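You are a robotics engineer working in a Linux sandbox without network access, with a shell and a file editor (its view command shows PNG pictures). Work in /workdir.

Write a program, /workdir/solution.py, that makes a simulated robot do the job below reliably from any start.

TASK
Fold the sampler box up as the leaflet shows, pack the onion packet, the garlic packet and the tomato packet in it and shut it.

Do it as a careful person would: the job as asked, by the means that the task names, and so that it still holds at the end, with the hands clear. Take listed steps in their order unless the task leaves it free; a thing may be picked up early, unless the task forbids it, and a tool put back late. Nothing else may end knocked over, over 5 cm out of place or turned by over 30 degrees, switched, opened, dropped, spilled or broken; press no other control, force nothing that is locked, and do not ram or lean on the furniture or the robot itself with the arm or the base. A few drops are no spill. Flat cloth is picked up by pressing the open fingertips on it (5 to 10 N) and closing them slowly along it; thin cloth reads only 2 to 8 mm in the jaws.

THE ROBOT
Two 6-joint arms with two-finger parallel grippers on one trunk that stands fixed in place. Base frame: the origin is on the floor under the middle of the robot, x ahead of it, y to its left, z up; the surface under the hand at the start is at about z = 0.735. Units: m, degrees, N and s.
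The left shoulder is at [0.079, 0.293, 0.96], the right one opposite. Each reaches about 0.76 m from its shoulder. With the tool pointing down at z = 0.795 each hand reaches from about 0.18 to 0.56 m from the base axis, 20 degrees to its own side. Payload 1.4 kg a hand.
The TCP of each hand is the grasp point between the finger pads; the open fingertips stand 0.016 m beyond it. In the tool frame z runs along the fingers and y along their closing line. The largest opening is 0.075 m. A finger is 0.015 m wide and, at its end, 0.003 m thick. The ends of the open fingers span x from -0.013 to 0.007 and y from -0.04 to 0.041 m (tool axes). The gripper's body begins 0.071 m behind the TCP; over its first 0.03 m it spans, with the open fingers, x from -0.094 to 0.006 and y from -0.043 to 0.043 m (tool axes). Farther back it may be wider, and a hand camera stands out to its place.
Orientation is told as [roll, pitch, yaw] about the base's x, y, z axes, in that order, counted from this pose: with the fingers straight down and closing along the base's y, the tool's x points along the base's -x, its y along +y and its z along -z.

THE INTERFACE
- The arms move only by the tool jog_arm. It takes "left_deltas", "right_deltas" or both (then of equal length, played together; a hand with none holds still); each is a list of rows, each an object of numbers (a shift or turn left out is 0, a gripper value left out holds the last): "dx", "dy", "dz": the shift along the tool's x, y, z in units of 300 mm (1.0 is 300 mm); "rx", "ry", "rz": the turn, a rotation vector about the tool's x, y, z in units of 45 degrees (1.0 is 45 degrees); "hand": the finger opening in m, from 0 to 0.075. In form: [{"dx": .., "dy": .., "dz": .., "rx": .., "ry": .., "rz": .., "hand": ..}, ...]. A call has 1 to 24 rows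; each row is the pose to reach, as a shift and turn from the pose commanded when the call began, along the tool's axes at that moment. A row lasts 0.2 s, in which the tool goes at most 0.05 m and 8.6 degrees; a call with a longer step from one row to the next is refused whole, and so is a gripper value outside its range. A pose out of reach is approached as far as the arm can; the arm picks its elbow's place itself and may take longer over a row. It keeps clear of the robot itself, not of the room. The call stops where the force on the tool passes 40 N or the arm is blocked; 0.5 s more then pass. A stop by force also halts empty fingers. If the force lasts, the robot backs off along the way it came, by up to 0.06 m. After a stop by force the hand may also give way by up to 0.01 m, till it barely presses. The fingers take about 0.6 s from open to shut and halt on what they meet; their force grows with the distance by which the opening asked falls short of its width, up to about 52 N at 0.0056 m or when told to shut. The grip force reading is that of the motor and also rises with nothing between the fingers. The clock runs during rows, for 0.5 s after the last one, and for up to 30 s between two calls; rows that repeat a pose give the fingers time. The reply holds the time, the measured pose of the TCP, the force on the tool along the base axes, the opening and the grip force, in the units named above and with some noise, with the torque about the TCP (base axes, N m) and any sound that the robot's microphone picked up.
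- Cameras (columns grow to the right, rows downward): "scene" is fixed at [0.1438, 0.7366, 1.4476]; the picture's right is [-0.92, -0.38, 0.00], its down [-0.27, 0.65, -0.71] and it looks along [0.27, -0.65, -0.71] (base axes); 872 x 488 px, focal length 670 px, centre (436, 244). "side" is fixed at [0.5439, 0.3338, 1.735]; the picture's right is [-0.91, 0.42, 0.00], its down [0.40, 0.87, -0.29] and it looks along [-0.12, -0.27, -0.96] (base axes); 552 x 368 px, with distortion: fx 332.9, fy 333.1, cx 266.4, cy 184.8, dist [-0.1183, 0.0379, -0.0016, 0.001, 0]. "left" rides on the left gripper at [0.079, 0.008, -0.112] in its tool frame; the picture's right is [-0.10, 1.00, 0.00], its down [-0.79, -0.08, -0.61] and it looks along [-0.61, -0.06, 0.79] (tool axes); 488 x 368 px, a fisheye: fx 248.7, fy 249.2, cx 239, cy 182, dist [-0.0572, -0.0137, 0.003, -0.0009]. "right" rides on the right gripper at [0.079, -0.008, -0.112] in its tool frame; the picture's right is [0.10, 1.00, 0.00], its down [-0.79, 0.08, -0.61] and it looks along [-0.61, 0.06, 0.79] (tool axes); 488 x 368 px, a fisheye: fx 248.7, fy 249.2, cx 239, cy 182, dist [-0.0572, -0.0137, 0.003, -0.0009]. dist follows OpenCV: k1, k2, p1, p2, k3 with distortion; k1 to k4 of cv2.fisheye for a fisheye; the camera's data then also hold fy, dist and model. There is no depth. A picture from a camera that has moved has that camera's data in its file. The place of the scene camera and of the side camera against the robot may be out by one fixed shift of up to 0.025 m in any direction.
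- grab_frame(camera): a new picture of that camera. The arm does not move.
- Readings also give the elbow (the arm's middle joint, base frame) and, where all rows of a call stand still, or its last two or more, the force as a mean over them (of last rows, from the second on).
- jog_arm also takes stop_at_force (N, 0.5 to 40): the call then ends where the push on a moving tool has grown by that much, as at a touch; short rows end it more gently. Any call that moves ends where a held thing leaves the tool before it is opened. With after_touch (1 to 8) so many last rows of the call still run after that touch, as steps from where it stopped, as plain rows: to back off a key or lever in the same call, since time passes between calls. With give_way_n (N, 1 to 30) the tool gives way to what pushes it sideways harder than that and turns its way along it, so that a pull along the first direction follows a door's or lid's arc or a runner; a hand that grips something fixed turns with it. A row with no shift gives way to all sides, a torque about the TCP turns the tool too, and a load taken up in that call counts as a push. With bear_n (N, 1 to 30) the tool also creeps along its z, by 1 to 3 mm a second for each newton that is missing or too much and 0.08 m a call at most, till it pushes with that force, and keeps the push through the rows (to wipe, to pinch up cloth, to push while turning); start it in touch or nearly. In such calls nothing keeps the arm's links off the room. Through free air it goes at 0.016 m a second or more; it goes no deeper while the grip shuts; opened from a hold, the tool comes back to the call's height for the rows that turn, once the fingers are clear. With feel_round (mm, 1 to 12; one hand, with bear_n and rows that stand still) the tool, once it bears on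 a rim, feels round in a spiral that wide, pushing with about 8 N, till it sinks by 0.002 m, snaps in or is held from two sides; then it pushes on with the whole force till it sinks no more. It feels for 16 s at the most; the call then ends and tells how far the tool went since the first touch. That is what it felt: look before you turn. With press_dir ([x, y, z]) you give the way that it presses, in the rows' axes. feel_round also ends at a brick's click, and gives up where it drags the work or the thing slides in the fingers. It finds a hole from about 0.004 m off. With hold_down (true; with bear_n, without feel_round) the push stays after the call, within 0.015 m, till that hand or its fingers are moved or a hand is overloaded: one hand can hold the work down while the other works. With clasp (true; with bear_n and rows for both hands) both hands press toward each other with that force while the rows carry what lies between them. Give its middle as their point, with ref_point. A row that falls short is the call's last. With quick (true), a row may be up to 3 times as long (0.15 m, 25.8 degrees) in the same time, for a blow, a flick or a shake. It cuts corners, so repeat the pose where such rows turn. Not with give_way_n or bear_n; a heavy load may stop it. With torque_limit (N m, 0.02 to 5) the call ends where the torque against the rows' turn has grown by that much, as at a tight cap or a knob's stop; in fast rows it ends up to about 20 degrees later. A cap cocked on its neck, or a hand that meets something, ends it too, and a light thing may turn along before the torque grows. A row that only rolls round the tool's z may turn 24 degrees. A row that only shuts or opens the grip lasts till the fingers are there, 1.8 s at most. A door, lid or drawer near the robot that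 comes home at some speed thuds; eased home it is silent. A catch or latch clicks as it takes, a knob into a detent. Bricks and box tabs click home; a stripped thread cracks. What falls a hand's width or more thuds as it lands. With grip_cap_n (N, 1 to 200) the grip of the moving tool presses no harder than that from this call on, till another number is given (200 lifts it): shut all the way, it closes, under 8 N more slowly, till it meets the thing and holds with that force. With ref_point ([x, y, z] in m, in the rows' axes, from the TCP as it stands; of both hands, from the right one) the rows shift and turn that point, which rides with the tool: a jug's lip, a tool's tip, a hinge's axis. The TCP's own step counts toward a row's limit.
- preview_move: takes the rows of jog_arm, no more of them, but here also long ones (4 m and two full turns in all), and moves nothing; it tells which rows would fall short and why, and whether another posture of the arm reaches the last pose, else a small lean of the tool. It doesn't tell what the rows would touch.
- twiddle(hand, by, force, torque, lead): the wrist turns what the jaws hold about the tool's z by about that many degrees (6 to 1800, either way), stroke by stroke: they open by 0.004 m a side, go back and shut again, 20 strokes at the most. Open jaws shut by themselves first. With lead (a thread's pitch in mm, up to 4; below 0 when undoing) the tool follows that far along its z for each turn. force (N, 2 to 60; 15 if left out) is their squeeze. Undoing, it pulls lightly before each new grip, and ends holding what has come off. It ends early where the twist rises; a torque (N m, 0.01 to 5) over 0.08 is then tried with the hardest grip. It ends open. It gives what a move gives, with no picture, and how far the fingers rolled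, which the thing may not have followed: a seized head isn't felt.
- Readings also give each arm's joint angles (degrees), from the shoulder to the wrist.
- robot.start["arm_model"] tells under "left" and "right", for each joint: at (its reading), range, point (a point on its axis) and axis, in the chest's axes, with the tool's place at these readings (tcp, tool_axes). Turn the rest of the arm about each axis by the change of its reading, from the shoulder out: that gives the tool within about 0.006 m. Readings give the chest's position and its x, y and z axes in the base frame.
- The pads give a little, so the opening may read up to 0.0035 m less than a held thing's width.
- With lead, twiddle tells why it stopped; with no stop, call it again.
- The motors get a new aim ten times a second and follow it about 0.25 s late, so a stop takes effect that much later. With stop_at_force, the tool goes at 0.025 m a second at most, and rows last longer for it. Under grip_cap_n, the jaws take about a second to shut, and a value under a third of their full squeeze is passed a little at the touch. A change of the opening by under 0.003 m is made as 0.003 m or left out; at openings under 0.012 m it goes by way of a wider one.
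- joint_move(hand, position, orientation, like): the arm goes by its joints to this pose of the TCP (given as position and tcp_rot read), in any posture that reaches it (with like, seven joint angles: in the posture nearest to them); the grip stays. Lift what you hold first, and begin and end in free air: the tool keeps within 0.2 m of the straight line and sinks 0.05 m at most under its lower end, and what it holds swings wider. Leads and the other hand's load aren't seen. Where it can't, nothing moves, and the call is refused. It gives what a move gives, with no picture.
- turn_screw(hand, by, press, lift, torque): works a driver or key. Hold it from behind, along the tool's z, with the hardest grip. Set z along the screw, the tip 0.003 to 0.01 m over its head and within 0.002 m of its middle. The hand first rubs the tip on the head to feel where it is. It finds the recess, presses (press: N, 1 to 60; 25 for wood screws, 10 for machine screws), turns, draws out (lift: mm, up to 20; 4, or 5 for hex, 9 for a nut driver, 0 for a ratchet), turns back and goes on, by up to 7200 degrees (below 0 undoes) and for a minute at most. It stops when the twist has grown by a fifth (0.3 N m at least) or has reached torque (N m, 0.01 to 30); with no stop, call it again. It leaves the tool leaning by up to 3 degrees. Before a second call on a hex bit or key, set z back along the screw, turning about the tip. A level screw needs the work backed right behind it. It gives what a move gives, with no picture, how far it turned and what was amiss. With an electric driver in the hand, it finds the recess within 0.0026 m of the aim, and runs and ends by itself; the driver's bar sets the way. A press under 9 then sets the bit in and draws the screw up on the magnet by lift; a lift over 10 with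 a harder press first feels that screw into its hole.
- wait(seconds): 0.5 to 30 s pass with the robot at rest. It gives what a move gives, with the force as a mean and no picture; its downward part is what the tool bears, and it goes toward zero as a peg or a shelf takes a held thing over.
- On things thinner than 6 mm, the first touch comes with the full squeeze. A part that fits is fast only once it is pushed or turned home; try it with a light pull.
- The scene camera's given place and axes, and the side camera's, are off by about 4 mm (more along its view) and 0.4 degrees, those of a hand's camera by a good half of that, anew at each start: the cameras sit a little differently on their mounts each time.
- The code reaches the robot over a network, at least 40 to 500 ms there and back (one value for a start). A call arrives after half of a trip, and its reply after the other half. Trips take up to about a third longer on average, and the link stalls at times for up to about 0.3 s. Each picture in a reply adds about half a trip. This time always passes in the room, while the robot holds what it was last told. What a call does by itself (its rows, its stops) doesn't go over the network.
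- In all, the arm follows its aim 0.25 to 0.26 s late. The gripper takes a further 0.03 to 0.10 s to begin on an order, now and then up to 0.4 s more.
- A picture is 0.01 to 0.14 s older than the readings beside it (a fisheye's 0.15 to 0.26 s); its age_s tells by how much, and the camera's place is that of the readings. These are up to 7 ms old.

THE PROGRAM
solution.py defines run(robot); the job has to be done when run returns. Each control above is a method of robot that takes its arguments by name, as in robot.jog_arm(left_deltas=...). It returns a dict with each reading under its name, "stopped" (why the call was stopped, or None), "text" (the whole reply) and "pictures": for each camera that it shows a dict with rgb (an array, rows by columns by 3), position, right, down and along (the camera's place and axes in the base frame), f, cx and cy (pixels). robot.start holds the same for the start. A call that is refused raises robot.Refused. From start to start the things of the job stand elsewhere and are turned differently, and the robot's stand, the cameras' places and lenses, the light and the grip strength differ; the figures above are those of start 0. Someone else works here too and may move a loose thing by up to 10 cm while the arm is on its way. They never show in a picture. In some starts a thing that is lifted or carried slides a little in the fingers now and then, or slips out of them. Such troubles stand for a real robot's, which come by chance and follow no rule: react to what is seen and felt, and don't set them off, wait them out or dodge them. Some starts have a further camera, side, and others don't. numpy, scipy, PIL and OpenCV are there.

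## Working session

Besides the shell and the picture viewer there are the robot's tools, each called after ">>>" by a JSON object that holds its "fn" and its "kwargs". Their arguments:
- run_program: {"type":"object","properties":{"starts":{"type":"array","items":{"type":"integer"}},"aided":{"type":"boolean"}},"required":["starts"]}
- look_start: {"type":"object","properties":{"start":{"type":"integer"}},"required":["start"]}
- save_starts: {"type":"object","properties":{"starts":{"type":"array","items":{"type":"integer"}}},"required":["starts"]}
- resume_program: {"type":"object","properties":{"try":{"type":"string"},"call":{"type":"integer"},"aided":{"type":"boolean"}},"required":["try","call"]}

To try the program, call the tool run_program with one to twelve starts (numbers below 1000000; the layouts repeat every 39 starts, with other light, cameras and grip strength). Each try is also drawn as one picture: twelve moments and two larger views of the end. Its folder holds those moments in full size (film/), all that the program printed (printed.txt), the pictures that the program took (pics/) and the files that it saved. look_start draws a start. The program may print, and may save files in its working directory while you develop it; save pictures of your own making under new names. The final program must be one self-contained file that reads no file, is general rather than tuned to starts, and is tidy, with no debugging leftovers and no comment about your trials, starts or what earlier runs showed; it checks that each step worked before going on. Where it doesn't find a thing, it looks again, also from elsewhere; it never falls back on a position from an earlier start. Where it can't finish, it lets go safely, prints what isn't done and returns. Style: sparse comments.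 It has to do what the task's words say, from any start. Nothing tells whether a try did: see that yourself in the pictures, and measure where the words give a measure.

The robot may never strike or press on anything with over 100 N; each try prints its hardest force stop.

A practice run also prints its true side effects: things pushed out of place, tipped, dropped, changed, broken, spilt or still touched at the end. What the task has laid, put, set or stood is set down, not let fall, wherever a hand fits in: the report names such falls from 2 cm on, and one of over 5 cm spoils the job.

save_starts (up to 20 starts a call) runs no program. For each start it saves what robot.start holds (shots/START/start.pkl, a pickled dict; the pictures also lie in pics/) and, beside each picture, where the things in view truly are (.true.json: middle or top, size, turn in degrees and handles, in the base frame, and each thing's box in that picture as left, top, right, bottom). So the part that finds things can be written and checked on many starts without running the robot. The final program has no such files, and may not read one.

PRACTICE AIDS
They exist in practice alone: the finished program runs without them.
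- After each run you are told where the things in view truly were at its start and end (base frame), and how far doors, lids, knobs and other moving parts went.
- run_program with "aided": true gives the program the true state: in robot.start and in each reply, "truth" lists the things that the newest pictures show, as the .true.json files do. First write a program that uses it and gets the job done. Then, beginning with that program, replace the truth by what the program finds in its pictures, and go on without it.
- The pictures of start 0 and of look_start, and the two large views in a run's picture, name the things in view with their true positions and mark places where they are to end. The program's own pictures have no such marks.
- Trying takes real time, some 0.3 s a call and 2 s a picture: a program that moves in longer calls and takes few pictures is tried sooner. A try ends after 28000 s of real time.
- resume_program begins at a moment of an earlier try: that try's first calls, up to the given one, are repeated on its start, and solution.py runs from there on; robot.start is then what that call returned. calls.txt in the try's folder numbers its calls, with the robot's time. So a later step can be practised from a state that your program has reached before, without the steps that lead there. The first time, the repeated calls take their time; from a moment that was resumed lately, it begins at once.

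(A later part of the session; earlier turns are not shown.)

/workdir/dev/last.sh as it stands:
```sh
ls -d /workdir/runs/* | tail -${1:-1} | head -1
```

```bash
cd /workdir/dev; grep -v '^> .*side left z.*,0,-100\|planning' $(./last.sh)/log.txt
```

```text
> right side left z 20,21,-96 x -4,98,20 hold None err 7,2,0 t 185.2 cpu 0.2
  = LS76 RS83 | 422,142,736,-18,0
  slid 9 415,170,0 -> 420,162,0
> left side left z -22,-21,-95 x 5,-98,20 hold None err 4,5,0 t 230.7 cpu 0.2
  = LS85 RS83 LB-5 LF-5 | 417,163,736,0,0
mark sides t 247.4
> left back ear left z 12,-34,-93 x 6,-94,35 hold 60,-140,4 err 5,5,0 t 253.8 cpu 0.2
  = LS85 RS83 LB82 LF-5 F-1 | 417,164,737,0,0
> left front ear left z 7,-17,-98 x 10,98,-17 hold 60,-140,5 err 8,-2,-1 t 286.6 cpu 0.2
  = LS85 RS83 LB82 LF69 | 417,164,737,0,0
> left side left z -6,-42,-90 x -3,91,-42 hold None err 4,4,0 t 321.2 cpu 0.2
  slid 9 310,170,0 -> 300,179,0
> right back ear left z -12,-34,-93 x -3,94,-34 hold 0,-140,2 err 1,4,0 t 342.0 cpu 0.2
  = LS85 RS83 LB82 RB70 LF69 | 300,179,737,0,0
  slid 9 345,170,-36 -> 340,169,-35
> right front ear right z -12,34,-93 x -3,-94,-34 hold 60,215,2 err 5,8,-1 t 400.9 cpu 0.2
  = LS85 RS82 LB82 RB70 LF69 RF48 | 340,169,737,-36,0
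  slid 9 345,170,-54 -> 340,163,-53
> right front ear right z 12,23,-97 x 75,62,24 hold -60,215,2 err 2,6,1 t 450.9 cpu 0.2
  = LS85 RS82 LB82 RB70 LF68 RF69 | 340,163,737,-53,0
mark ears t 475.1
  slid 9 380,170,-36 -> 382,163,-37
> inner wall left z 0,3,-100 x -100,0,0 hold None err 6,0,0 t 502.6 cpu 0.2
  = LS85 RS82 LB82 RB69 LF68 RF68 T6 | 383,162,737,-37,0
> inner wall left z 0,4,-100 x -100,0,0 hold None err 5,1,0 t 517.6 cpu 0.1
  = LS85 RS82 LB82 RB69 LF68 RF68 T20 I2 | 386,166,737,-37,0
> inner wall left z 0,4,-100 x -100,0,0 hold None err 6,1,0 t 531.7 cpu 0.2
! stopped in row 6 (left hand): the held thing left the tool; the commanded pose is now the measured one LS85 RS82 LB82 RB69 LF72 RF74 T118 I9
  = LS85 RS82 LB82 RB69 LF68 RF68 F1 T62 I4 | 404,186,736,-36,0
mark inner t 553.4
> inner wall right z 0,34,-94 x -100,0,0 hold -45,12,3 err 4,3,0 t 559.7 cpu 0.4
  = LS74 RS73 LB82 RB69 LF69 RF69 F40 T34 | 404,186,736,-36,0
mark lift t 581.8
  slid 9 380,125,-36 -> 378,125,-36
> inner wall right z 0,34,-94 x 100,0,0 hold -30,40,5 err 3,5,0 t 609.1 cpu 0.2
   jaw 50.0/50.0 e -1,-1,1 F 0,1,3 x 0,0,0 lag 5 LS81 LF74 T37
   jaw 55.8/55.0 e -4,13,7 F -1,-10,3 x 0,0,0 lag 10 RS82 LF106 RF108 F92 T64 I9
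   jaw 55.8/55.0 e -7,2,-1 F 0,-3,13 x 0,0,-3 lag 58 RS86 LF96 RF91 F91 I89
   jaw 38.7/34.5 e -9,-4,-26 F -1,-8,1 x 0,0,0 lag 14 RS86 LF89 RF89 F87 T52 I83
   jaw 36.7/10.0 e -7,9,-10 F -2,12,-3 x 0,0,0 lag 18 RS86 LF89 RF89 F87 T42 I96
! the right hand missed its grip LS85 RS86 LB81 RB69 LF89 RF89 F87 T42 I96
  = LS84 RS87 LB81 RB68 LF83 RF89 F88 T38 I58 P1 | 360,95,737,-34,0
mark roll t 651.9
```

```bash
cd /workdir/dev; ls -la; wc -l *.py; cat mk.sh last.sh; cat a_core.py
```

```text
total 192
drwxr-xr-x 3 agent agent  4096 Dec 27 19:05 .
drwxr-xr-x 7 agent agent  4096 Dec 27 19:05 ..
-rw-r--r-- 1 agent agent 16834 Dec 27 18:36 a_core.py
-rw-r--r-- 1 agent agent 14398 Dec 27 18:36 b_box.py
-rw-r--r-- 1 agent agent  5207 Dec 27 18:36 c_reach.py
-rw-r--r-- 1 agent agent  1486 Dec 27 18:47 c_table.py
-rw-r--r-- 1 agent agent  9435 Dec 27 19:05 d_moves.py
-rw-r--r-- 1 agent agent  5159 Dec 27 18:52 devlib.py
-rw-r--r-- 1 agent agent  9566 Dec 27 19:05 e_plan.py
-rw-r--r-- 1 agent agent 11180 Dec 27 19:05 f_crew.py
-rwxr-xr-x 1 agent agent    48 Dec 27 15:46 last.sh
-rw-r--r-- 1 agent agent  1045 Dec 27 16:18 lay.py
-rwxr-xr-x 1 agent agent   139 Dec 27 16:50 mk.sh
-rw-r--r-- 1 agent agent   595 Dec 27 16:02 mont.py
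-rw-r--r-- 1 agent agent  1738 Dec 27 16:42 off.py
-rw-r--r-- 1 agent agent   233 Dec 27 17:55 off2.py
drwxr-xr-x 3 agent agent  4096 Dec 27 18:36 old
-rw-r--r-- 1 agent agent  1864 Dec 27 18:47 s11_a.py
-rw-r--r-- 1 agent agent  1862 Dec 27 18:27 s11_sides.py
-rw-r--r-- 1 agent agent  1855 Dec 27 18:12 s11_survey.py
-rw-r--r-- 1 agent agent  1863 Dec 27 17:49 s4_sides.py
-rw-r--r-- 1 agent agent  1857 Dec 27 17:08 s4_survey.py
-rw-r--r-- 1 agent agent   648 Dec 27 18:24 t10.py
-rw-r--r-- 1 agent agent   224 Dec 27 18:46 t11.py
-rw-r--r-- 1 agent agent   595 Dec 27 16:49 t5.py
-rw-r--r-- 1 agent agent   888 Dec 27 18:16 t7.py
-rw-r--r-- 1 agent agent   710 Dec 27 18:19 t8.py
-rw-r--r-- 1 agent agent  1327 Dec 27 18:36 t9.py
-rw-r--r-- 1 agent agent   246 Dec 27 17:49 x3.py
-rw-r--r-- 1 agent agent   429 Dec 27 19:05 x4.py
-rw-r--r-- 1 agent agent  1534 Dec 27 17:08 x6.py
-rw-r--r-- 1 agent agent   956 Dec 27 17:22 x7.py
-rw-r--r-- 1 agent agent  2650 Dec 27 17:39 x8.py
  404 a_core.py
  290 b_box.py
   99 c_reach.py
   29 c_table.py
  160 d_moves.py
   89 devlib.py
  176 e_plan.py
  222 f_crew.py
   18 lay.py
    7 mont.py
   27 off.py
    7 off2.py
    1 s11_a.py
    1 s11_sides.py
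    1 s11_survey.py
    1 s4_sides.py
    1 s4_survey.py
   10 t10.py
    3 t11.py
    9 t5.py
   13 t7.py
    9 t8.py
   19 t9.py
    6 x3.py
    7 x4.py
   23 x6.py
   15 x7.py
   38 x8.py
 1685 total
#!/bin/bash
cd /workdir/dev; cat [a-g]_*.py devlib.py "$@" > ../solution.py; python3 -m py_compile ../solution.py && rm -rf ../__pycache__
ls -d /workdir/runs/* | tail -${1:-1} | head -1
"""Fold the sampler box, pack the three packets in it and shut it."""
import contextlib
import heapq
import itertools
from functools import lru_cache

import numpy as np
import cv2
from scipy.ndimage import map_coordinates
from scipy.spatial.transform import Rotation as Rot

TABLE = 0.735
HANDS = ('left', 'right')
DOWN = np.diag([-1.0, 1.0, -1.0])
JOINTS = [0, 1, 3, 4, 5, 6]
EX, EY, EZ = np.eye(3)
STIFFNESS = np.array([80.0, 80, 80, 10, 10, 10])
LAG = np.radians([[-0.27, -1.05, -1.1, -0.75, -0.65, -0.6], [0.27, 1.05, 0.7, 0.7, 0.65, 0.65]])
TIP = np.array([0, 0, 0.016])


class Trouble(Exception):
    pass


# ---------------------------------------------------------------- geometry

def unit(v):
    v = np.asarray(v, float)
    return v / (np.linalg.norm(v, axis=-1, keepdims=True) + 1e-12)


def skew(v):
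    return np.array([[0, -v[2], v[1]], [v[2], 0, -v[0]], [-v[1], v[0], 0.0]])


def turned(axis, radians):
    k, a = skew(axis), np.asarray(radians)[..., None, None]
    return np.eye(3) + np.sin(a) * k + (1 - np.cos(a)) * (k @ k)


def expm(w):
    a = np.sqrt(w[0] ** 2 + w[1] ** 2 + w[2] ** 2) + 1e-15
    return turned(w / a, a)


def logm(R):
    v = np.array([R[2, 1] - R[1, 2], R[0, 2] - R[2, 0], R[1, 0] - R[0, 1]]) / 2
    s, c = np.linalg.norm(v), (np.trace(R) - 1) / 2
    if c < -0.99:
        return Rot.from_matrix(R).as_rotvec()
    return v if s < 1e-9 else v * np.arctan2(s, c) / s


def rot(axis, degrees):
    return turned(unit(axis), np.radians(degrees))


def pose(R=np.eye(3), p=(0, 0, 0)):
    T = np.zeros(np.broadcast_shapes(R.shape[:-2], np.shape(p)[:-1]) + (4, 4))
    T[..., :3, :3], T[..., :3, 3], T[..., 3, 3] = R, p, 1
    return T


def planar(place):
    """The transforms for places (x, y, yaw) on the table."""
    x, y, yaw = np.moveaxis(np.asarray(place, float), -1, 0)
    return pose(turned(EZ, np.radians(yaw)), np.stack([x, y, 0 * x], -1))


def inv(T):
    return pose(T[:3, :3].T, -T[:3, :3].T @ T[:3, 3])


def carry(T, P):
    """Points P[n, 3], or one point, as they lie under the transforms T[..., 4, 4]."""
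    return P @ np.swapaxes(T[..., :3, :3], -1, -2) + (T[..., None, :3, 3] if np.ndim(P) > 1 else T[..., :3, 3])


def about(point, axis, degrees):
    R = rot(axis, degrees)
    return pose(R, point - R @ point)


def shifted(T, d):
    return pose(T[..., :3, :3], T[..., :3, 3] + d)


def blend(A, B, s):
    return pose(expm(s * logm(B[:3, :3] @ A[:3, :3].T)) @ A[:3, :3], A[:3, 3] + s * (B[:3, 3] - A[:3, 3]))


def gap(A, B):
    return np.linalg.norm(A[:3, 3] - B[:3, 3]), np.degrees(np.linalg.norm(logm(A[:3, :3].T @ B[:3, :3])))


def wrap(degrees):
    return (degrees + 180) % 360 - 180


def mm(*v):
    return np.array(v, float) / 1000


def axes(along, side):
    """Tool axes with the fingers pointing along `along` and tool x as near to `side` as may be."""
    z = unit(along)
    x = unit(np.asarray(side, float) - z * np.dot(side, z))
    return np.column_stack([x, np.cross(z, x), z])


# ---------------------------------------------------------------- arms

class Way:
    """A point of a path: tool pose, opening, the force to exert at the tool's point `at`, the box as it will be.
    `order` is the opening to ask for where the jaws are to squeeze."""

    def __init__(self, T, jaw=0.0, force=(0, 0, 0), box=None, at=TIP, speed=None, torque=0, order=None):
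        self.T, self.jaw, self.force, self.box, self.at, self.speed = T, jaw, np.array(force, float), box, at, speed
        self.torque, self.order = np.zeros(3) + torque, order
        self.wrench = np.r_[force, np.cross(T[:3, :3] @ at, force) + torque]

    @property
    def grip(self):
        return self.jaw if self.order is None else self.order

    def but(self, **changes):
        return Way(**{**{k: v for k, v in vars(self).items() if k != 'wrench'}, **changes})

    def moved(self, G):
        return self.but(T=G @ self.T, force=G[:3, :3] @ self.force, torque=G[:3, :3] @ self.torque)

    def free(self, shift=(0, 0, 0)):
        return Way(shifted(self.T, shift), self.jaw, box=self.box)

    def back(self, distance):
        return self.free(distance * unit(EZ - self.T[:3, 2]))


class Arm:
    """Kinematics of one arm, its commanded pose and what is known of its errors."""

    def __init__(self, name, start):
        model, chest = start['arm_model'][name], np.array(start['chest position'])
        self.name = name
        self.at = np.radians(model['at'])[JOINTS]
        self.limits = np.radians(model['range'])[JOINTS]
        self.points = np.array(model['point'])[JOINTS] + chest
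        self.axes = unit(np.array(model['axis'])[JOINTS])
        self.home = pose(Rot.from_matrix(np.array(model['tool_axes']).T).as_matrix(), np.array(model['tcp']) + chest)
        self.offset, self.seat = np.zeros(6), np.eye(4)
        self.lag = LAG.copy()
        self.read(start)
        self.let_go()

    def read(self, reply):
        n = self.name
        self.seen = pose(Rot.from_euler('xyz', reply[n + '_tcp_rot'], degrees=True).as_matrix() @ DOWN, reply[n + '_position'])
        coarse = np.radians(reply[n + '_joint angles'])[JOINTS]
        self.q = (coarse + self.ik(self.seen, coarse)[0]) / 2
        self.opening = reply[n + '_opening']
        self.force = np.array(reply.get(n + '_mean force', reply[n + '_force']))

    def fk(self, q, jacobian=False):
        R, t, A, P = np.broadcast_to(np.eye(3), q.shape[:-1] + (3, 3)), 0, [], []
        for axis, point, turn in zip(self.axes, self.points, np.moveaxis(q - self.at, -1, 0)):
            A.append(R @ axis)
            P.append(R @ point + t)
            R = R @ turned(axis, turn)
            t = P[-1] - R @ point
        T = pose(R, t) @ self.home
        if not jacobian:
            return T
        A, D = np.stack(A, -1), T[..., :3, 3:] - np.stack(P, -1)
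        return T, np.concatenate([np.cross(A, D, axis=-2), A], -2)

    def ik(self, T, q):
        for _ in range(40):
            now, J = self.fk(q, True)
            e = np.r_[T[:3, 3] - now[:3, 3], logm(T[:3, :3] @ now[:3, :3].T)]
            if np.abs(e).max() < 2e-5:
                return q, True
            step = np.linalg.solve(J.T @ J + 1e-5 * np.eye(6), J.T @ e)
            q = q + step * min(1, 0.4 / np.abs(step).max())
        return q, False

    def joints_for(self, T, q):
        q, ok = self.ik(T, q + self.offset)
        return q - self.offset, ok

    def reaching(self, T, q):
        """Joint angles within their limits that put the tool at a pose or close by."""
        q, ok = self.joints_for(T, q)
        within = np.clip(q, self.limits[:, 0] + 0.02, self.limits[:, 1] - 0.02)
        if not ok or np.abs(within - q).max() > 0.12:
            raise Trouble('the %s arm cannot reach %s' % (self.name, np.round(T[:3, 3], 3)))
        return within

    @property
    def tool(self):
        return self.fk(self.q + self.offset)

    @property
    def goal(self):
        return self.fk(self.q_goal + self.offset)

    def lead(self, way):
        return np.where(way > 0, self.lag[1], -self.lag[0]) * way

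    def learn(self):
        """At rest in free air, each joint's error shows how it lags here in the direction it last went."""
        self.lag = np.clip(self.lag + (np.outer([-1, 1], self.way) > 0.9) * (self.q_goal - self.q), LAG - 0.02, LAG + 0.02)

    def row(self, T):
        D = inv(self.cmd) @ T
        return dict(zip(('dx', 'dy', 'dz', 'rx', 'ry', 'rz'), np.r_[D[:3, 3] / 0.3, logm(D[:3, :3]) * 4 / np.pi].tolist()))

    def let_go(self):
        """After a call that was cut short the command is about where the arm stands."""
        self.cmd, self.q_cmd, self.q_goal, self.synced = self.seen, self.q, self.q, False
        self.way, self.wrench, self.jaw = np.zeros(6), np.zeros(6), self.opening

    def bearable(self, q, wrench):
        """How far the joints yield to a load, and the share of it at which the arm does not yet count as blocked."""
        J = self.fk(q, True)[1]
        yielding = (J * wrench[..., None]).sum(-2) / STIFFNESS
        share = 1 / np.maximum(1, np.linalg.norm((J[..., :3, :] * yielding[..., None, :]).sum(-1), axis=-1) / 0.095)
        return yielding * share[..., None], share

    def sag(self, q, wrench):
        return self.bearable(q, wrench)[0] if wrench.any() else 0


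class Rig:
    """Moves both arms along paths, leading each joint by the lag that its friction causes."""

    def __init__(self, robot):
        self.robot = robot
        self.arms = {h: Arm(h, robot.start) for h in HANDS}
        self.cameras = [c for c in ('scene', 'side') if c in robot.start['pictures']]
        self.places = {}

    def take(self, reply):
        self.reply = reply
        for arm in self.arms.values():
            arm.read(reply)
        return reply

    def jump(self, hand, T):
        """An absolute move, after which the commanded pose is known again."""
        arm = self.arms[hand]
        q, _ = arm.joints_for(T, arm.q)
        cmd = arm.fk(q)
        angles = Rot.from_matrix(cmd[:3, :3] @ DOWN).as_euler('xyz', degrees=True)
        self.take(self.robot.joint_move(hand=hand, position=cmd[:3, 3].tolist(), orientation=angles.tolist()))
        arm.cmd, arm.q_cmd, arm.q_goal, arm.wrench, arm.synced = cmd, q, q, np.zeros(6), True
        arm.way = np.clip((q - arm.q) / arm.lag[1], -1, 1)

    def send(self, rows, **options):
        """rows: for each hand a list of (joint command, opening)."""
        count = max(len(r) for r in rows.values())
        rows = {h: r + [r[-1]] * (count - len(r)) for h, r in rows.items()}
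        last = {h: (self.arms[h].q_cmd, self.arms[h].cmd) for h in rows}
        steps = {h: [] for h in rows}
        for i in range(count):
            gaps = [gap(last[h][1], self.arms[h].fk(rows[h][i][0])) for h in rows]
            n = int(max(max(d / 0.045, a / 7.8) for d, a in gaps)) + 1
            for h in rows:
                q0, (q1, jaw) = last[h][0], rows[h][i]
                for k in range(1, n + 1):
                    q = q0 + (q1 - q0) * k / n
                    steps[h].append((q, self.arms[h].fk(q), jaw))
                last[h] = steps[h][-1][:2]
        for i in range(0, len(steps[next(iter(rows))]), 24):
            call = {}
            for h in rows:
                arm, call[h + '_deltas'] = self.arms[h], []
                for q, T, jaw in steps[h][i:i + 24]:
                    row = arm.row(T)
                    if abs(jaw - arm.jaw) > 1e-6:
                        row['hand'] = arm.jaw = float(np.clip(jaw, 0, 0.075))
                    call[h + '_deltas'].append(row)
                arm.q_cmd, arm.cmd = q, T
            reply = self.take(self.robot.jog_arm(**call, **options))
            amiss = reply['stopped'] or next((line for line in reply['text'].splitlines() if 'out of reach' in line), None)
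            if amiss:
                for h in rows:
                    self.arms[h].let_go()
                raise Trouble(amiss)

    def move(self, speed=0.12, turn=35, squeeze=None, closing=0.08, **paths):
        """Follow equally long lists of Ways, with one hand or both."""
        last = {h: Way(self.arms[h].goal, self.arms[h].jaw, self.arms[h].wrench[:3]) for h in paths}
        for h in paths:
            last[h].wrench = self.arms[h].wrench
        q, steps = {h: self.arms[h].q_goal for h in paths}, {h: [] for h in paths}
        for ways in zip(*paths.values()):
            ways, seconds = dict(zip(paths, ways)), 0.1
            for h, way in ways.items():
                d, a = gap(last[h].T, way.T)
                d += np.linalg.norm(way.force - last[h].force) / 500
                seconds = max(seconds, d / (way.speed or speed), a / turn, abs(way.grip - last[h].grip) / closing)
            n = int(seconds * 5 + 0.99)
            for h, way in ways.items():
                arm, old = self.arms[h], last[h]
                for s in np.arange(1, n + 1) / n:
                    q[h] = arm.reaching(blend(old.T, way.T, s), q[h])
                    steps[h].append((q[h], old.grip + (way.grip - old.grip) * s, old.wrench + (way.wrench - old.wrench) * s))
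            last = ways
        self.follow(steps, **({'grip_cap_n': squeeze} if squeeze else {}))

    def allowed(self, **paths):
        """Whether the robot would go through these Ways without falling short."""
        call = {}
        for h, ways in paths.items():
            arm, q, call[h + '_deltas'] = self.arms[h], self.arms[h].q_goal, []
            for way in ways[:24]:
                q, _ = arm.joints_for(way.T, q)
                call[h + '_deltas'].append(arm.row(arm.fk(q + arm.sag(q, 1.15 * way.wrench))))
        return 'would fall short' not in self.robot.preview_move(**call)['text']

    def follow(self, steps, **options):
        """steps: for each hand a list of (joint angles, opening, wrench to exert)."""
        rows = {}
        for h in steps:
            arm, rows[h] = self.arms[h], []
            for q, jaw, wrench in steps[h]:
                arm.way = np.clip(arm.way + (q - arm.q_goal) / np.radians(0.12), -1, 1)
                rows[h].append((q + arm.lead(arm.way) + arm.sag(q, wrench), jaw))
                arm.q_goal, arm.wrench = q, wrench
            rows[h].append(rows[h][-1])
        self.send(rows, **options)

    def grip(self, hand, opening, **options):
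        self.send({hand: [(self.arms[hand].q_cmd, opening)] * 2}, **options)

    def rest(self, seconds):
        self.take(self.robot.wait(seconds=seconds))

    def picture(self, camera):
        cam = Camera(self.robot.grab_frame(camera=camera)['pictures'][camera], self.arms.get(camera))
        cam.T = self.places.get(camera, cam.T)
        cam.links = np.vstack([limb(arm, arm.tool, 0)[1][:7] for arm in self.arms.values() if arm is not cam.arm])
        return cam


# ---------------------------------------------------------------- cameras

class Camera:
    def __init__(self, shot, arm=None):
        self.rgb, self.arm = shot['rgb'], arm
        self.lens = {k: shot.get(k) for k in ('f', 'fy', 'cx', 'cy', 'dist', 'model')}
        R = Rot.from_matrix(np.column_stack([shot['right'], shot['down'], shot['along']])).as_matrix()
        self.T = pose(R, shot['position'])
        if arm is not None:
            self.mount = arm.seat @ inv(arm.seen) @ self.T
            self.q, self.T = arm.q, arm.tool @ self.mount
        self.filtered, self.links = None, []

    def pivot(self):
        return self.T[:3, 3] if self.arm is None else (self.T @ inv(self.mount))[:3, 3]

    def inside(self, u):
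        height, width = self.rgb.shape[:2]
        ok = (u[..., 0] > 4) & (u[..., 0] < width - 5) & (u[..., 1] > 4) & (u[..., 1] < height - 5)
        if self.lens['model'] == 'fisheye':
            ok &= np.hypot(u[..., 0] - self.lens['cx'], u[..., 1] - self.lens['cy']) < 0.93 * self.lens['f']
        return ok

    def layers(self):
        """Log pictures of red over blue and of brightness; also finds the table's tint and what counts as dark."""
        if self.filtered is None:
            logs = np.log(cv2.GaussianBlur(self.rgb.astype(np.float32), (0, 0), 0.7) + 4)
            self.filtered = warm, light = logs[..., 0] - logs[..., 2], logs.mean(-1)
            u = self.project(np.mgrid[0.3:0.75:0.01, -0.35:0.6:0.01, TABLE:TABLE + 0.5].reshape(3, -1).T)
            col, row = u[self.inside(u)].astype(int).T
            if len(col) < 50:
                row, col = np.mgrid[50:300:10, 100:400:10].reshape(2, -1)
            self.dark = np.percentile(light[row, col], 75) - 0.95
            self.neutral = np.percentile(warm[row, col][light[row, col] > self.dark + 0.3], 15) + 0.02
            for *centre, radius in self.links:
                depth = (centre - self.T[:3, 3]) @ self.T[:3, 2]
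                if depth > 0.1:
                    cv2.circle(light, tuple(map(int, self.project(centre))), int(1.1 * self.lens['f'] * radius / depth), 0, -1)
        return self.filtered

    def project(self, P):
        x, y, z = np.moveaxis((np.asarray(P) - self.T[:3, 3]) @ self.T[:3, :3], -1, 0)
        lens = self.lens
        if lens['model'] == 'fisheye':
            r = np.hypot(x, y) + 1e-12
            t, k = np.minimum(np.arctan2(r, z), 1.5), lens['dist']
            t2 = t * t
            g = t * (1 + t2 * (k[0] + t2 * (k[1] + t2 * (k[2] + t2 * k[3])))) / r
            u, v = x * g, y * g
        else:
            z = np.maximum(z, 0.01)
            u, v = np.clip(x / z, -1.5, 1.5), np.clip(y / z, -1.5, 1.5)
            if lens['dist'] is not None:
                k1, k2, p1, p2, k3 = lens['dist']
                r2 = u * u + v * v
                g = 1 + r2 * (k1 + r2 * (k2 + r2 * k3))
                u, v = u * g + 2 * p1 * u * v + p2 * (r2 + 2 * u * u), v * g + p1 * (r2 + 2 * v * v) + 2 * p2 * u * v
        return np.stack([lens['f'] * u + lens['cx'], (lens['fy'] or lens['f']) * v + lens['cy']], -1)
```

```bash
cd /workdir/dev; cat b_box.py c_reach.py c_table.py
```

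```text
# ---------------------------------------------------------------- the box

HALF = 0.0015
SIDES = {'left': -1, 'right': 1}


class Panel:
    """A convex piece of the blank. Box axes: x to its right side, y to its lid, origin in the floor's middle."""

    def __init__(self, outline, parent=None, hinge=(0, 0), out=(0, 1)):
        V = np.array(outline, float) / 1000
        if np.sum(V[:, 0] * np.roll(V[:, 1], -1) - V[:, 1] * np.roll(V[:, 0], -1)) < 0:
            V = V[::-1]
        self.V = np.c_[V, np.zeros(len(V))]
        self.normals = np.cross(unit(np.roll(self.V, -1, 0) - self.V), EZ)
        self.bounds = (self.normals * self.V).sum(1)
        self.parent, self.hinge, self.out = parent, mm(*hinge, 0), np.array([*out, 0.0])
        self.axis = np.cross(self.out, EZ)
        self.depth = ((self.V - self.hinge) @ self.out).max()
        points, normals = [], []
        for a, b, n in zip(self.V, np.roll(self.V, -1, 0), self.normals):
            count = int(np.linalg.norm(b - a) / 0.005)
            points += [a + (b - a) * (k + 0.5) / count for k in range(count)]
            normals += [n] * count
        self.rim, self.rim_normals = np.array(points), np.array(normals)
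        grid = np.mgrid[-0.15:0.15:0.012, -0.18:0.29:0.012, 0:1].reshape(3, -1).T
        self.cloud = np.vstack([self.V, self.rim, grid[self.outside(grid) < -0.004]])

    def outside(self, P):
        return (P @ self.normals.T - self.bounds).max(-1)


def both(half):
    return half + [(-x, y) for x, y in half[::-1]]


def blank():
    panels = {
        'floor': Panel(both([(96.5, -69), (96.5, 69)])),
        'front wall': Panel(both([(96.5, -116), (96.5, -69)]), 'floor', (0, -69), (0, -1)),
        'wall top': Panel(both([(94, -123), (94, -116)]), 'front wall', (0, -116), (0, -1)),
        'inner wall': Panel(both([(91, -168), (93.5, -123)]), 'wall top', (0, -123), (0, -1)),
        'back wall': Panel(both([(96.5, 69), (96.5, 116)]), 'floor', (0, 69)),
        'lid': Panel(both([(92.3, 116), (92.3, 244)]), 'back wall', (0, 116)),
        'lid flap': Panel(both([(86.5, 244), (76, 282.5)]), 'lid', (0, 244)),
    }
    for side, s in SIDES.items():
        def add(name, outline, parent, hinge, out):
            panels[side + name] = Panel([(s * x, y) for x, y in outline], parent, (s * hinge[0], hinge[1]), (s * out[0], out[1]))
        add(' side', [(96.5, -65.7), (143.5, -65.7), (143.5, 65.7), (96.5, 65.7)], 'floor', (96.5, 0), (1, 0))
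        add(' front ear', [(99.5, -65.7), (141.5, -65.7), (141.5, -105), (131, -125), (99.5, -125)], side + ' side', (120, -65.7), (0, -1))
        add(' back ear', [(99.5, 65.7), (141.5, 65.7), (141.5, 99), (131, 119), (99.5, 119)], side + ' side', (120, 65.7), (0, 1))
        add(' lid wing', [(92.3, 237), (131, 221), (131, 165), (122, 147), (112, 135), (103, 127), (92.3, 122)], 'lid', (92.3, 190), (1, 0))
    return panels


PANELS = blank()
NAMES = list(PANELS)
RIM = np.vstack([p.rim for p in PANELS.values()])
RIM_NORMALS = np.vstack([p.rim_normals for p in PANELS.values()])
RIM_OWNER = np.concatenate([[i] * len(p.rim) for i, p in enumerate(PANELS.values())])
TABS = (np.abs(np.abs(RIM[:, 0]) - 0.0525) < 0.018) & (RIM[:, 1] < -0.1679)
RIM[TABS, 1] -= 0.003


def lineage(name):
    return [] if name is None else [name] + lineage(PANELS[name].parent)


MOVED_BY = {n: np.array([n in lineage(m) for m in NAMES]) for n in NAMES}


class Box:
    """Where the box lies and how far each crease is bent, in degrees."""

    def __init__(self, T, angles=None):
        self.T, self.angles = T, dict(angles or dict.fromkeys(NAMES[1:], 0.0))
        self.frames = {'floor': T}
        for name in NAMES[1:]:
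            p = PANELS[name]
            self.frames[name] = self.frames[p.parent] @ about(p.hinge, p.axis, self.angles[name])
        self.stack = np.array([self.frames[n] for n in NAMES])

    @staticmethod
    def lying(x, y, yaw, angles=None):
        return Box(pose(rot(EZ, yaw), (x, y, TABLE + HALF)), angles)

    @property
    def place(self):
        return np.array([*self.T[:2, 3], np.degrees(np.arctan2(self.T[1, 0], self.T[0, 0]))])

    @property
    def home(self):
        """The same box at the origin, where strokes are laid out."""
        return Box.lying(0, 0, 0, self.angles)

    def slope(self, name):
        return sum(self.angles.get(n, 0) for n in lineage(name))

    def bent(self, changes):
        return Box(self.T, {**self.angles, **changes})

    def crease(self, name):
        """Axes at a crease, fixed to the parent: x along it, y out over the unbent panel, z up from it."""
        p = PANELS[name]
        return self.frames[p.parent] @ pose(np.column_stack([p.axis, p.out, EZ]), p.hinge)

    def cloud(self, names=NAMES):
        return np.vstack([carry(self.frames[n], PANELS[n].cloud) for n in names])

    def cast(self, eye, P):
        """How far beyond each point the ray from the eye meets each panel, inf for a miss."""
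        rays = P - eye
        length = np.linalg.norm(rays, axis=1)
        hits = np.full((len(NAMES), len(P)), np.inf)
        for i, name in enumerate(NAMES):
            F = self.frames[name]
            o, d = (eye - F[:3, 3]) @ F[:3, :3], rays @ F[:3, :3]
            s = -o[2] / np.where(np.abs(d[:, 2]) < 1e-9, 1e-9, d[:, 2])
            met = (s > 0) & (PANELS[name].outside(o + s[:, None] * d) < 0.0005)
            hits[i, met] = ((s - 1) * length)[met]
        return hits


# ---------------------------------------------------------------- seeing the box

class Edges:
    """The edges of the box that a camera should see, and what its picture has across them."""

    def __init__(self, cam, box, only=None):
        pick = np.ones(len(RIM), bool) if only is None else only[RIM_OWNER]
        owner, eye = RIM_OWNER[pick], cam.T[:3, 3]
        F = box.stack[owner]
        P = np.einsum('nij,nj->ni', F[:, :3, :3], RIM[pick]) + F[:, :3, 3]
        out, face = np.einsum('nij,nj->ni', F[:, :3, :3], RIM_NORMALS[pick]), F[:, :3, 2]
        along = np.cross(face, out)
        across = unit(np.cross(along, P - eye))
        across *= np.sign((across * out).sum(1))[:, None]
        P = P + face * (HALF * np.sign((across * face).sum(1)))[:, None]
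        far = np.linalg.norm(P - eye, axis=1)
        u = cam.project(P)
        t = cam.project(P + along * 1e-3) - u
        n = unit(t[:, ::-1] * [1, -1])
        n *= np.sign(((cam.project(P + across * 1e-3) - u) * n).sum(1))[:, None]
        own = np.arange(len(NAMES))[:, None] == owner
        front = np.where(own, np.inf, box.cast(eye, P)).min(0)
        step = np.maximum(far * 3.5 / cam.lens['f'], 0.004)
        behind = np.where(own, np.inf, box.cast(eye, P + across * step[:, None])).min(0)
        stepped = (behind > 0.012) & (P[:, 2] > TABLE + 0.01)
        keep = (front > -0.004) & (np.isinf(behind) | stepped) & cam.inside(u)
        keep &= np.linalg.norm(t, axis=1) > 0.2 * cam.lens['f'] * 1e-3 / far
        self.cam, self.P, self.u, self.n = cam, P[keep], u[keep], n[keep]
        self.owner, self.free = owner[keep], np.isinf(behind)[keep]

    def search(self, reach):
        """For each edge point the offset in pixels of the best edge within reach, its strength, and if it is in view."""
        s = np.arange(-reach - 1.5, reach + 1.6, 0.5)
        at = self.u[:, None] + s[None, :, None] * self.n[:, None]
        warm, light = (map_coordinates(layer, [at[..., 1], at[..., 0]], order=1) for layer in self.cam.layers())
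        clear = np.minimum(light[:, :-6], light[:, 6:]) > self.cam.dark
        colour = (warm[:, 1:-5] - warm[:, 5:-1]) / 0.2
        shade = np.abs(light[:, 2:-4] - light[:, 4:-2]) / 0.1 * (np.minimum(warm[:, :-6], warm[:, 6:]) > self.cam.neutral + 0.25)
        response = np.where(self.free[:, None], colour, shade) * clear
        best = (response * (1 - 0.3 * (s[3:-3] / (reach + 1)) ** 2)).argmax(1)
        rows, k = np.arange(len(best)), np.clip(best, 1, response.shape[1] - 2)
        a, b, c = response[rows, k - 1], response[rows, k], response[rows, k + 1]
        fine = np.clip(0.5 * (a - c) / np.minimum(a - 2 * b + c, -1e-6), -1, 1)
        return s[3:-3][k] + 0.5 * fine, response[rows, best], clear[:, clear.shape[1] // 2]

    def rates(self):
        """Pixels across each edge per metre of motion of its point."""
        return np.stack([((self.cam.project(self.P + e * 1e-4) - self.u) * self.n).sum(1) / 1e-4 for e in np.eye(3)], 1)


def support(cams, box, only=None, reach=1.5):
    """Evidence for a state of the box: edges found where they should be, less those missing in plain view."""
    found = seen = 0
    for cam in cams:
        edges = Edges(cam, box, only)
        if len(edges.u):
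            _, strength, clear = edges.search(reach)
            weight = np.where(edges.free, 1, 0.6) * clear
            found, seen = found + (weight * np.clip(strength, 0, 1)).sum(), seen + weight.sum()
    return found, seen


def fit(cams, box, loose=(), reaches=(8, 5, 3, 2), sway=(0.002, 0.007), arms=(), slide=0.02):
    """Refine the box's place and its loose creases, and the joint offsets and camera seats of `arms`.
    Each hand camera may also be out by about `sway` (m, rad). Gives the box and the edge points that agree."""
    n = 3 + len(loose)
    spread = [slide, slide, slide * 6] + [0.2] * len(loose)
    for cam in cams:
        spread += np.repeat((0.015, 0.007) if cam.arm is None and arms else sway, 3).tolist()
    spread += ([0.03] * 6 + [0.002] * 3 + [0.004] * 3) * len(arms)
    prior, total, agree = 1 / np.array(spread) ** 2, np.zeros(len(spread)), np.zeros(len(NAMES))
    twists, first = np.zeros((len(cams), 6, len(prior))), n + 6 * len(cams)
    for i, cam in enumerate(cams):
        twists[i, :, n + 6 * i:n + 6 * i + 6] = np.eye(6)
        if cam.arm in arms:
            (T, J), k = cam.arm.fk(cam.q + cam.arm.offset, True), first + 12 * arms.index(cam.arm)
            R = T[:3, :3]
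            twists[i, :, k:k + 12] = np.c_[J, np.block([[R, R @ skew(cam.mount[:3, 3])], [0 * R, R]])]
    for reach in reaches:
        rows, offsets, weights, owners = [], [], [], []
        for cam, twist in zip(cams, twists):
            edges = Edges(cam, box)
            if not len(edges.u):
                continue
            offset, strength, _ = edges.search(reach)
            g = edges.rates()
            A = -np.c_[g, np.cross(edges.P - cam.pivot(), g)] @ twist
            A[:, :2], A[:, 2] = g[:, :2], (g * np.cross(EZ, edges.P - box.T[:3, 3])).sum(1)
            for k, name in enumerate(loose):
                C = box.crease(name)
                A[:, 3 + k] = (g * np.cross(C[:3, 0], edges.P - C[:3, 3])).sum(1) * MOVED_BY[name][edges.owner]
            rows.append(A)
            offsets.append(offset)
            weights.append((strength > 0.5) * np.where(edges.free, 1, 0.25))
            owners.append(edges.owner)
        if not rows:
            break
        A, y, w0, owner = np.vstack(rows), np.concatenate(offsets), np.concatenate(weights), np.concatenate(owners)
        w = w0
        for scale in np.geomspace(reach, max(0.7, reach / 5), 6):
            x = np.linalg.solve(A.T @ (A * w[:, None]) + np.diag(prior), A.T @ (w * y) - prior * total)
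            w = w0 / (1 + ((y - A @ x) / scale) ** 2) ** 2
        total += x
        agree = np.bincount(owner[w > 0.3 * w0 + 1e-9], minlength=len(NAMES))
        angles = {**box.angles, **{name: box.angles[name] + np.degrees(x[3 + k]) for k, name in enumerate(loose)}}
        box = Box.lying(*(box.place + [x[0], x[1], np.degrees(x[2])]), angles)
        for cam, twist in zip(cams, twists):
            d, p = twist @ x, cam.pivot()
            cam.T = pose(expm(d[3:]), p + d[:3] - expm(d[3:]) @ p) @ cam.T
    for i, arm in enumerate(arms):
        d = total[first + 12 * i:first + 12 * i + 12]
        p = next(cam.mount[:3, 3] for cam in cams if cam.arm is arm)
        arm.offset, arm.seat = arm.offset + d[:6], pose(expm(d[9:]), p + d[6:9] - expm(d[9:]) @ p) @ arm.seat
    return box, agree


def sweep(cams, box, name, low, high, step=2.5):
    """The angle of one crease that the pictures bear out best, and the evidence for it."""
    scores = []
    for angle in np.arange(low, high + 0.1, step):
        found, seen = support(cams, box.bent({name: angle}), MOVED_BY[name], 2)
        scores.append((found - 0.45 * seen, angle))
    score, angle = max(scores)
    return float(angle), score


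class Plan:
    """The table top as seen from above, 4 mm to the cell."""
    CELL, X0, Y0 = 0.004, -0.05, -0.75
    X, Y = np.meshgrid(X0 + CELL * np.arange(260), Y0 + CELL * np.arange(400), indexing='ij')

    @classmethod
    def view(cls, cam, height=HALF):
        u = cam.project(np.stack([cls.X, cls.Y, np.full_like(cls.X, TABLE + height)], -1)).astype(np.float32)
        warm, light = (cv2.remap(layer, u[..., 0], u[..., 1], cv2.INTER_LINEAR) for layer in cam.layers())
        return warm - cam.neutral, cam.inside(u) & (light > cam.dark)

    @classmethod
    def cells(cls, P):
        return (np.asarray(P)[..., :2] - [cls.X0, cls.Y0]) / cls.CELL


def locate(cams, box, yaws, radius):
    """Coarse search for the card's outline within a radius of where the box is thought to be."""
    maps = []
    for cam in cams:
        warm, valid = Plan.view(cam)
        maps.append(np.pad(np.clip((warm - 0.33) / 0.12, -1, 1) * valid, 90).astype(np.float32))
    near = np.hypot(Plan.X - box.T[0, 3], Plan.Y - box.T[1, 3]) < radius
    best = (-np.inf, box)
    for yaw in yaws:
        tried, score = Box.lying(*box.place[:2], yaw, box.angles), 0
        for cam, brown in zip(cams, maps):
            eye, shape = cam.T[:3, 3], np.zeros((181, 181), np.uint8)
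            for name in NAMES:
                V = carry(tried.frames[name], PANELS[name].V)
                V = eye + (V - eye) * ((eye[2] - TABLE) / np.maximum(eye[2] - V[:, 2], 0.03))[:, None]
                cv2.fillConvexPoly(shape, np.int32(((V - tried.T[:3, 3])[:, 1::-1] / Plan.CELL + 90) * 16), 1, shift=4)
            ring = cv2.dilate(shape, np.ones((11, 11), np.uint8)) - shape
            score = score + cv2.matchTemplate(brown, shape.astype(np.float32) - 1.5 * ring.astype(np.float32), cv2.TM_CCORR) / shape.sum()
        i = np.unravel_index(np.where(near, score, -9).argmax(), near.shape)
        if score[i] > best[0]:
            best = (score[i], Box.lying(Plan.X[i], Plan.Y[i], yaw, box.angles))
    return best[1], best[0]


# ---------------------------------------------------------------- reach and clearance

WRIST = mm(-43.7, 0, -166.5)
BODY = np.array([(-18, 22, -88, 28), (-18, -22, -88, 28), (-70, 22, -88, 30), (-70, -22, -88, 30), (-44, 0, -118, 36),
                 (-44, 0, -160, 38), (8, 0, -128, 16), (34, 0, -126, 15), (58, 0, -124, 15), (85, 0, -122, 23)]) / 1000
ARM_RADII = np.array([45, 45, 50, 42, 42, 42, 47, 45, 44]) / 1000
STAND_FRONT, STAND_TOP = 0.162, 0.9


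@lru_cache(maxsize=256)
def skin(jaw, finger=0):
    """Points on one finger (1 or -1, by its side in y) or on both, in tool axes."""
    z = np.r_[16:-14:-2.0, -14:-67:-4.0]
    back, thick = np.interp(z, [-60, -42, 16], [-94, -55, -6]), np.interp(z, [-65, -15, 16], [25, 8, 3])
    return np.vstack([np.c_[7 + (back - 7) * u, s * (500 * jaw + thick * v), z]
                      for s in ([finger] if finger else [-1, 1]) for u, v in ((0, 0), (0, 1), (0.5, 1), (1, 1), (1, 0))]) / 1000


def balls(jaw):
    """The hand as spheres: centres in tool axes, and radii."""
    finger = np.array([(0, 2, 8, 9), (-8, 3, -9, 16), (-19, 7, -33, 24), (-16, 12, -58, 24), (-58, 12, -56, 27)]) / 1000
    return np.vstack([BODY, finger + [0, jaw / 2, 0, 0], finger * [1, -1, 1, 1] - [0, jaw / 2, 0, 0]])


def posture(arm, T):
    """Closed-form joint angles for tool poses T[..., 4, 4], the degrees to spare, and sphere centres along the arm."""
    side = 1 if arm.name == 'right' else -1
    X, Z, W = T[..., :3, 0], T[..., :3, 2], T[..., :3, 3] + T[..., :3, :3] @ WRIST
    foot = np.array([*arm.points[0, :2], arm.points[1, 2]])
    azimuth = np.arctan2(W[..., 1] - foot[1], W[..., 0] - foot[0])
    u = np.stack([np.cos(azimuth), np.sin(azimuth), 0 * azimuth], -1)

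    def towards(angle):
        return u * np.sin(angle)[..., None] + EZ * np.cos(angle)[..., None]
    pitch = np.arctan2((Z * u).sum(-1), Z[..., 2]) % (2 * np.pi)
    swing = np.arccos(np.clip(side * (Z * np.cross(EZ, u)).sum(-1), -1, 1))
    n = towards(pitch - np.pi / 2)
    roll = side * np.arctan2(-(np.cross(n, X) * Z).sum(-1), -(n * X).sum(-1))
    S, K = foot + 0.02 * u, W - 0.0739 * towards(pitch)
    r, h = ((K - S) * u).sum(-1), (K - S)[..., 2]
    a, b = 0.264, 0.2522
    cos = (r * r + h * h - a * a - b * b) / (2 * a * b)
    bend = np.arccos(np.clip(cos, -1, 1))
    lift = np.arctan2(r, h) - np.arctan2(b * np.sin(bend), a + b * np.cos(bend))
    elbow = bend + np.radians(13.76)
    q = np.stack([side * azimuth, lift, elbow, pitch - lift - elbow, swing, roll], -1)
    spare = np.degrees(np.minimum(q - arm.limits[:, 0], arm.limits[:, 1] - q).min(-1))
    spare = np.minimum(spare, np.degrees(bend) - 22 - 100 * np.maximum(cos - 1, 0))
    spare = np.minimum(spare, 68 - np.abs(np.degrees(swing) - 90))
    E = S + a * towards(lift)
    chain = [S + (E - S) * k / 3 for k in (1, 2, 3)] + [E + (K - E) * k / 4 for k in (1, 2, 3, 4)] + [W, W + 0.05 * n]
    return q, spare, np.stack(chain, -2)


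def limb(arm, T, jaw):
    """Degrees to spare, and spheres (x, y, z, radius) that cover the arm and its hand, for poses T[..., 4, 4]."""
    _, spare, chain = posture(arm, T)
    hand = balls(jaw)
    centres = np.concatenate([chain, carry(T, hand[:, :3])], -2)
    radii = np.broadcast_to(np.r_[ARM_RADII, hand[:, 3]], centres.shape[:-1])
    stand = (np.maximum(centres[..., 0] - STAND_FRONT, centres[..., 2] - STAND_TOP) - radii)[..., 6:].min(-1)
    return np.minimum(spare, 4 + 800 * stand), np.concatenate([centres, radii[..., None]], -1)


def exerting(arm, T, wrench, jaw):
    """What it costs an arm to exert wrenches at poses T[..., 4, 4], and its spheres as they stand and as commanded."""
    q, (spare, spheres) = posture(arm, T)[0], limb(arm, T, jaw)
    yielding, share = arm.bearable(q, wrench)
    left, asked = limb(arm, arm.fk(q + yielding), jaw)
    cramped = np.maximum(0.3 - np.linalg.norm(T[..., :2, 3] - arm.points[0, :2], axis=-1), 0) * np.linalg.norm(wrench, axis=-1) / 2
    cost = np.maximum(1 - spare / 25, 0) ** 2 + 2 * (1 - share) + cramped ** 2
    return np.where((spare > 4) & (left > 3), cost, np.inf), np.stack([spheres, asked], -3)


def apart(A, B):
    """Least distance between two sets of spheres."""
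    a, b = A[..., :3], B[..., :3]
    square = (a * a).sum(-1)[..., :, None] + (b * b).sum(-1)[..., None, :] - 2 * a @ np.swapaxes(b, -1, -2)
    return (np.sqrt(np.maximum(square, 0)) - A[..., :, None, 3] - B[..., None, :, 3]).min((-1, -2))


def off_card(box, P, radii=0, skip=()):
    """Least distance of points P[..., n, 3] from the box's panels."""
    best = np.full(P.shape[:-2], 1.0)
    for name in NAMES:
        if name not in skip:
            F = box.frames[name]
            local = (P - F[:3, 3]) @ F[:3, :3]
            d = np.hypot(np.maximum(PANELS[name].outside(local), 0), local[..., 2]) - HALF - radii
            best = np.minimum(best, d.min(-1))
    return best


def hand_off_card(box, T, jaw, skip=(), touch=()):
    """Clearance of a hand from the card. The fingers may meet the panels in `touch`, nothing counts against `skip`."""
    fingers = off_card(box, carry(T, skin(jaw)), 0.001, (*skip, *touch))
    return np.minimum(fingers, off_card(box, carry(T, BODY[:, :3]), BODY[:, 3], skip))


class Table:
    """What else stands on the table: distances from anything at all, and from anything tall."""

    def __init__(self, edge, low, tall):
        self.edge = edge
        self.room, self.headroom = (cv2.distanceTransform(np.uint8(~m), cv2.DIST_L2, 5) * Plan.CELL for m in (low | tall, tall))

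    @staticmethod
    def at(grid, P):
        i, j = np.moveaxis(np.clip(Plan.cells(P).round().astype(int), 0, np.array(grid.shape) - 1), -1, 0)
        return grid[i, j]

    def hindrance(self, T, spheres, jaw):
        """inf for strokes T[n, k] in which a finger would miss the table or meet a thing on it, or the arm would."""
        tips = carry(T, np.array([fingertip(jaw, 1), fingertip(jaw, -1)]))
        bad = (tips[..., 2] < TABLE + 0.003) & (tips[..., 0] < self.edge + 0.015)
        bad |= (tips[..., 2] < TABLE + 0.035) & (self.at(self.room, tips) < 0.012)
        return np.where(bad.any((1, 2)) | (self.overhead(spheres).min(1) < 0), np.inf, 0)

    def overhead(self, spheres):
        return (self.at(self.headroom, spheres) - spheres[..., 3] + 0.15 * (spheres[..., 2] - TABLE) - 0.01).min(-1)

    def clearance(self, box, places):
        """How much room the box would have at each of the places."""
        G, home = planar(places), box.home
        rim, floor = carry(G, home.cloud()[::3]), carry(G, PANELS['floor'].V)
        return np.minimum(np.minimum(self.at(self.room, rim), rim[..., 0] - 0.12).min(-1), floor[..., 0].min(-1) - self.edge + 0.03)
```

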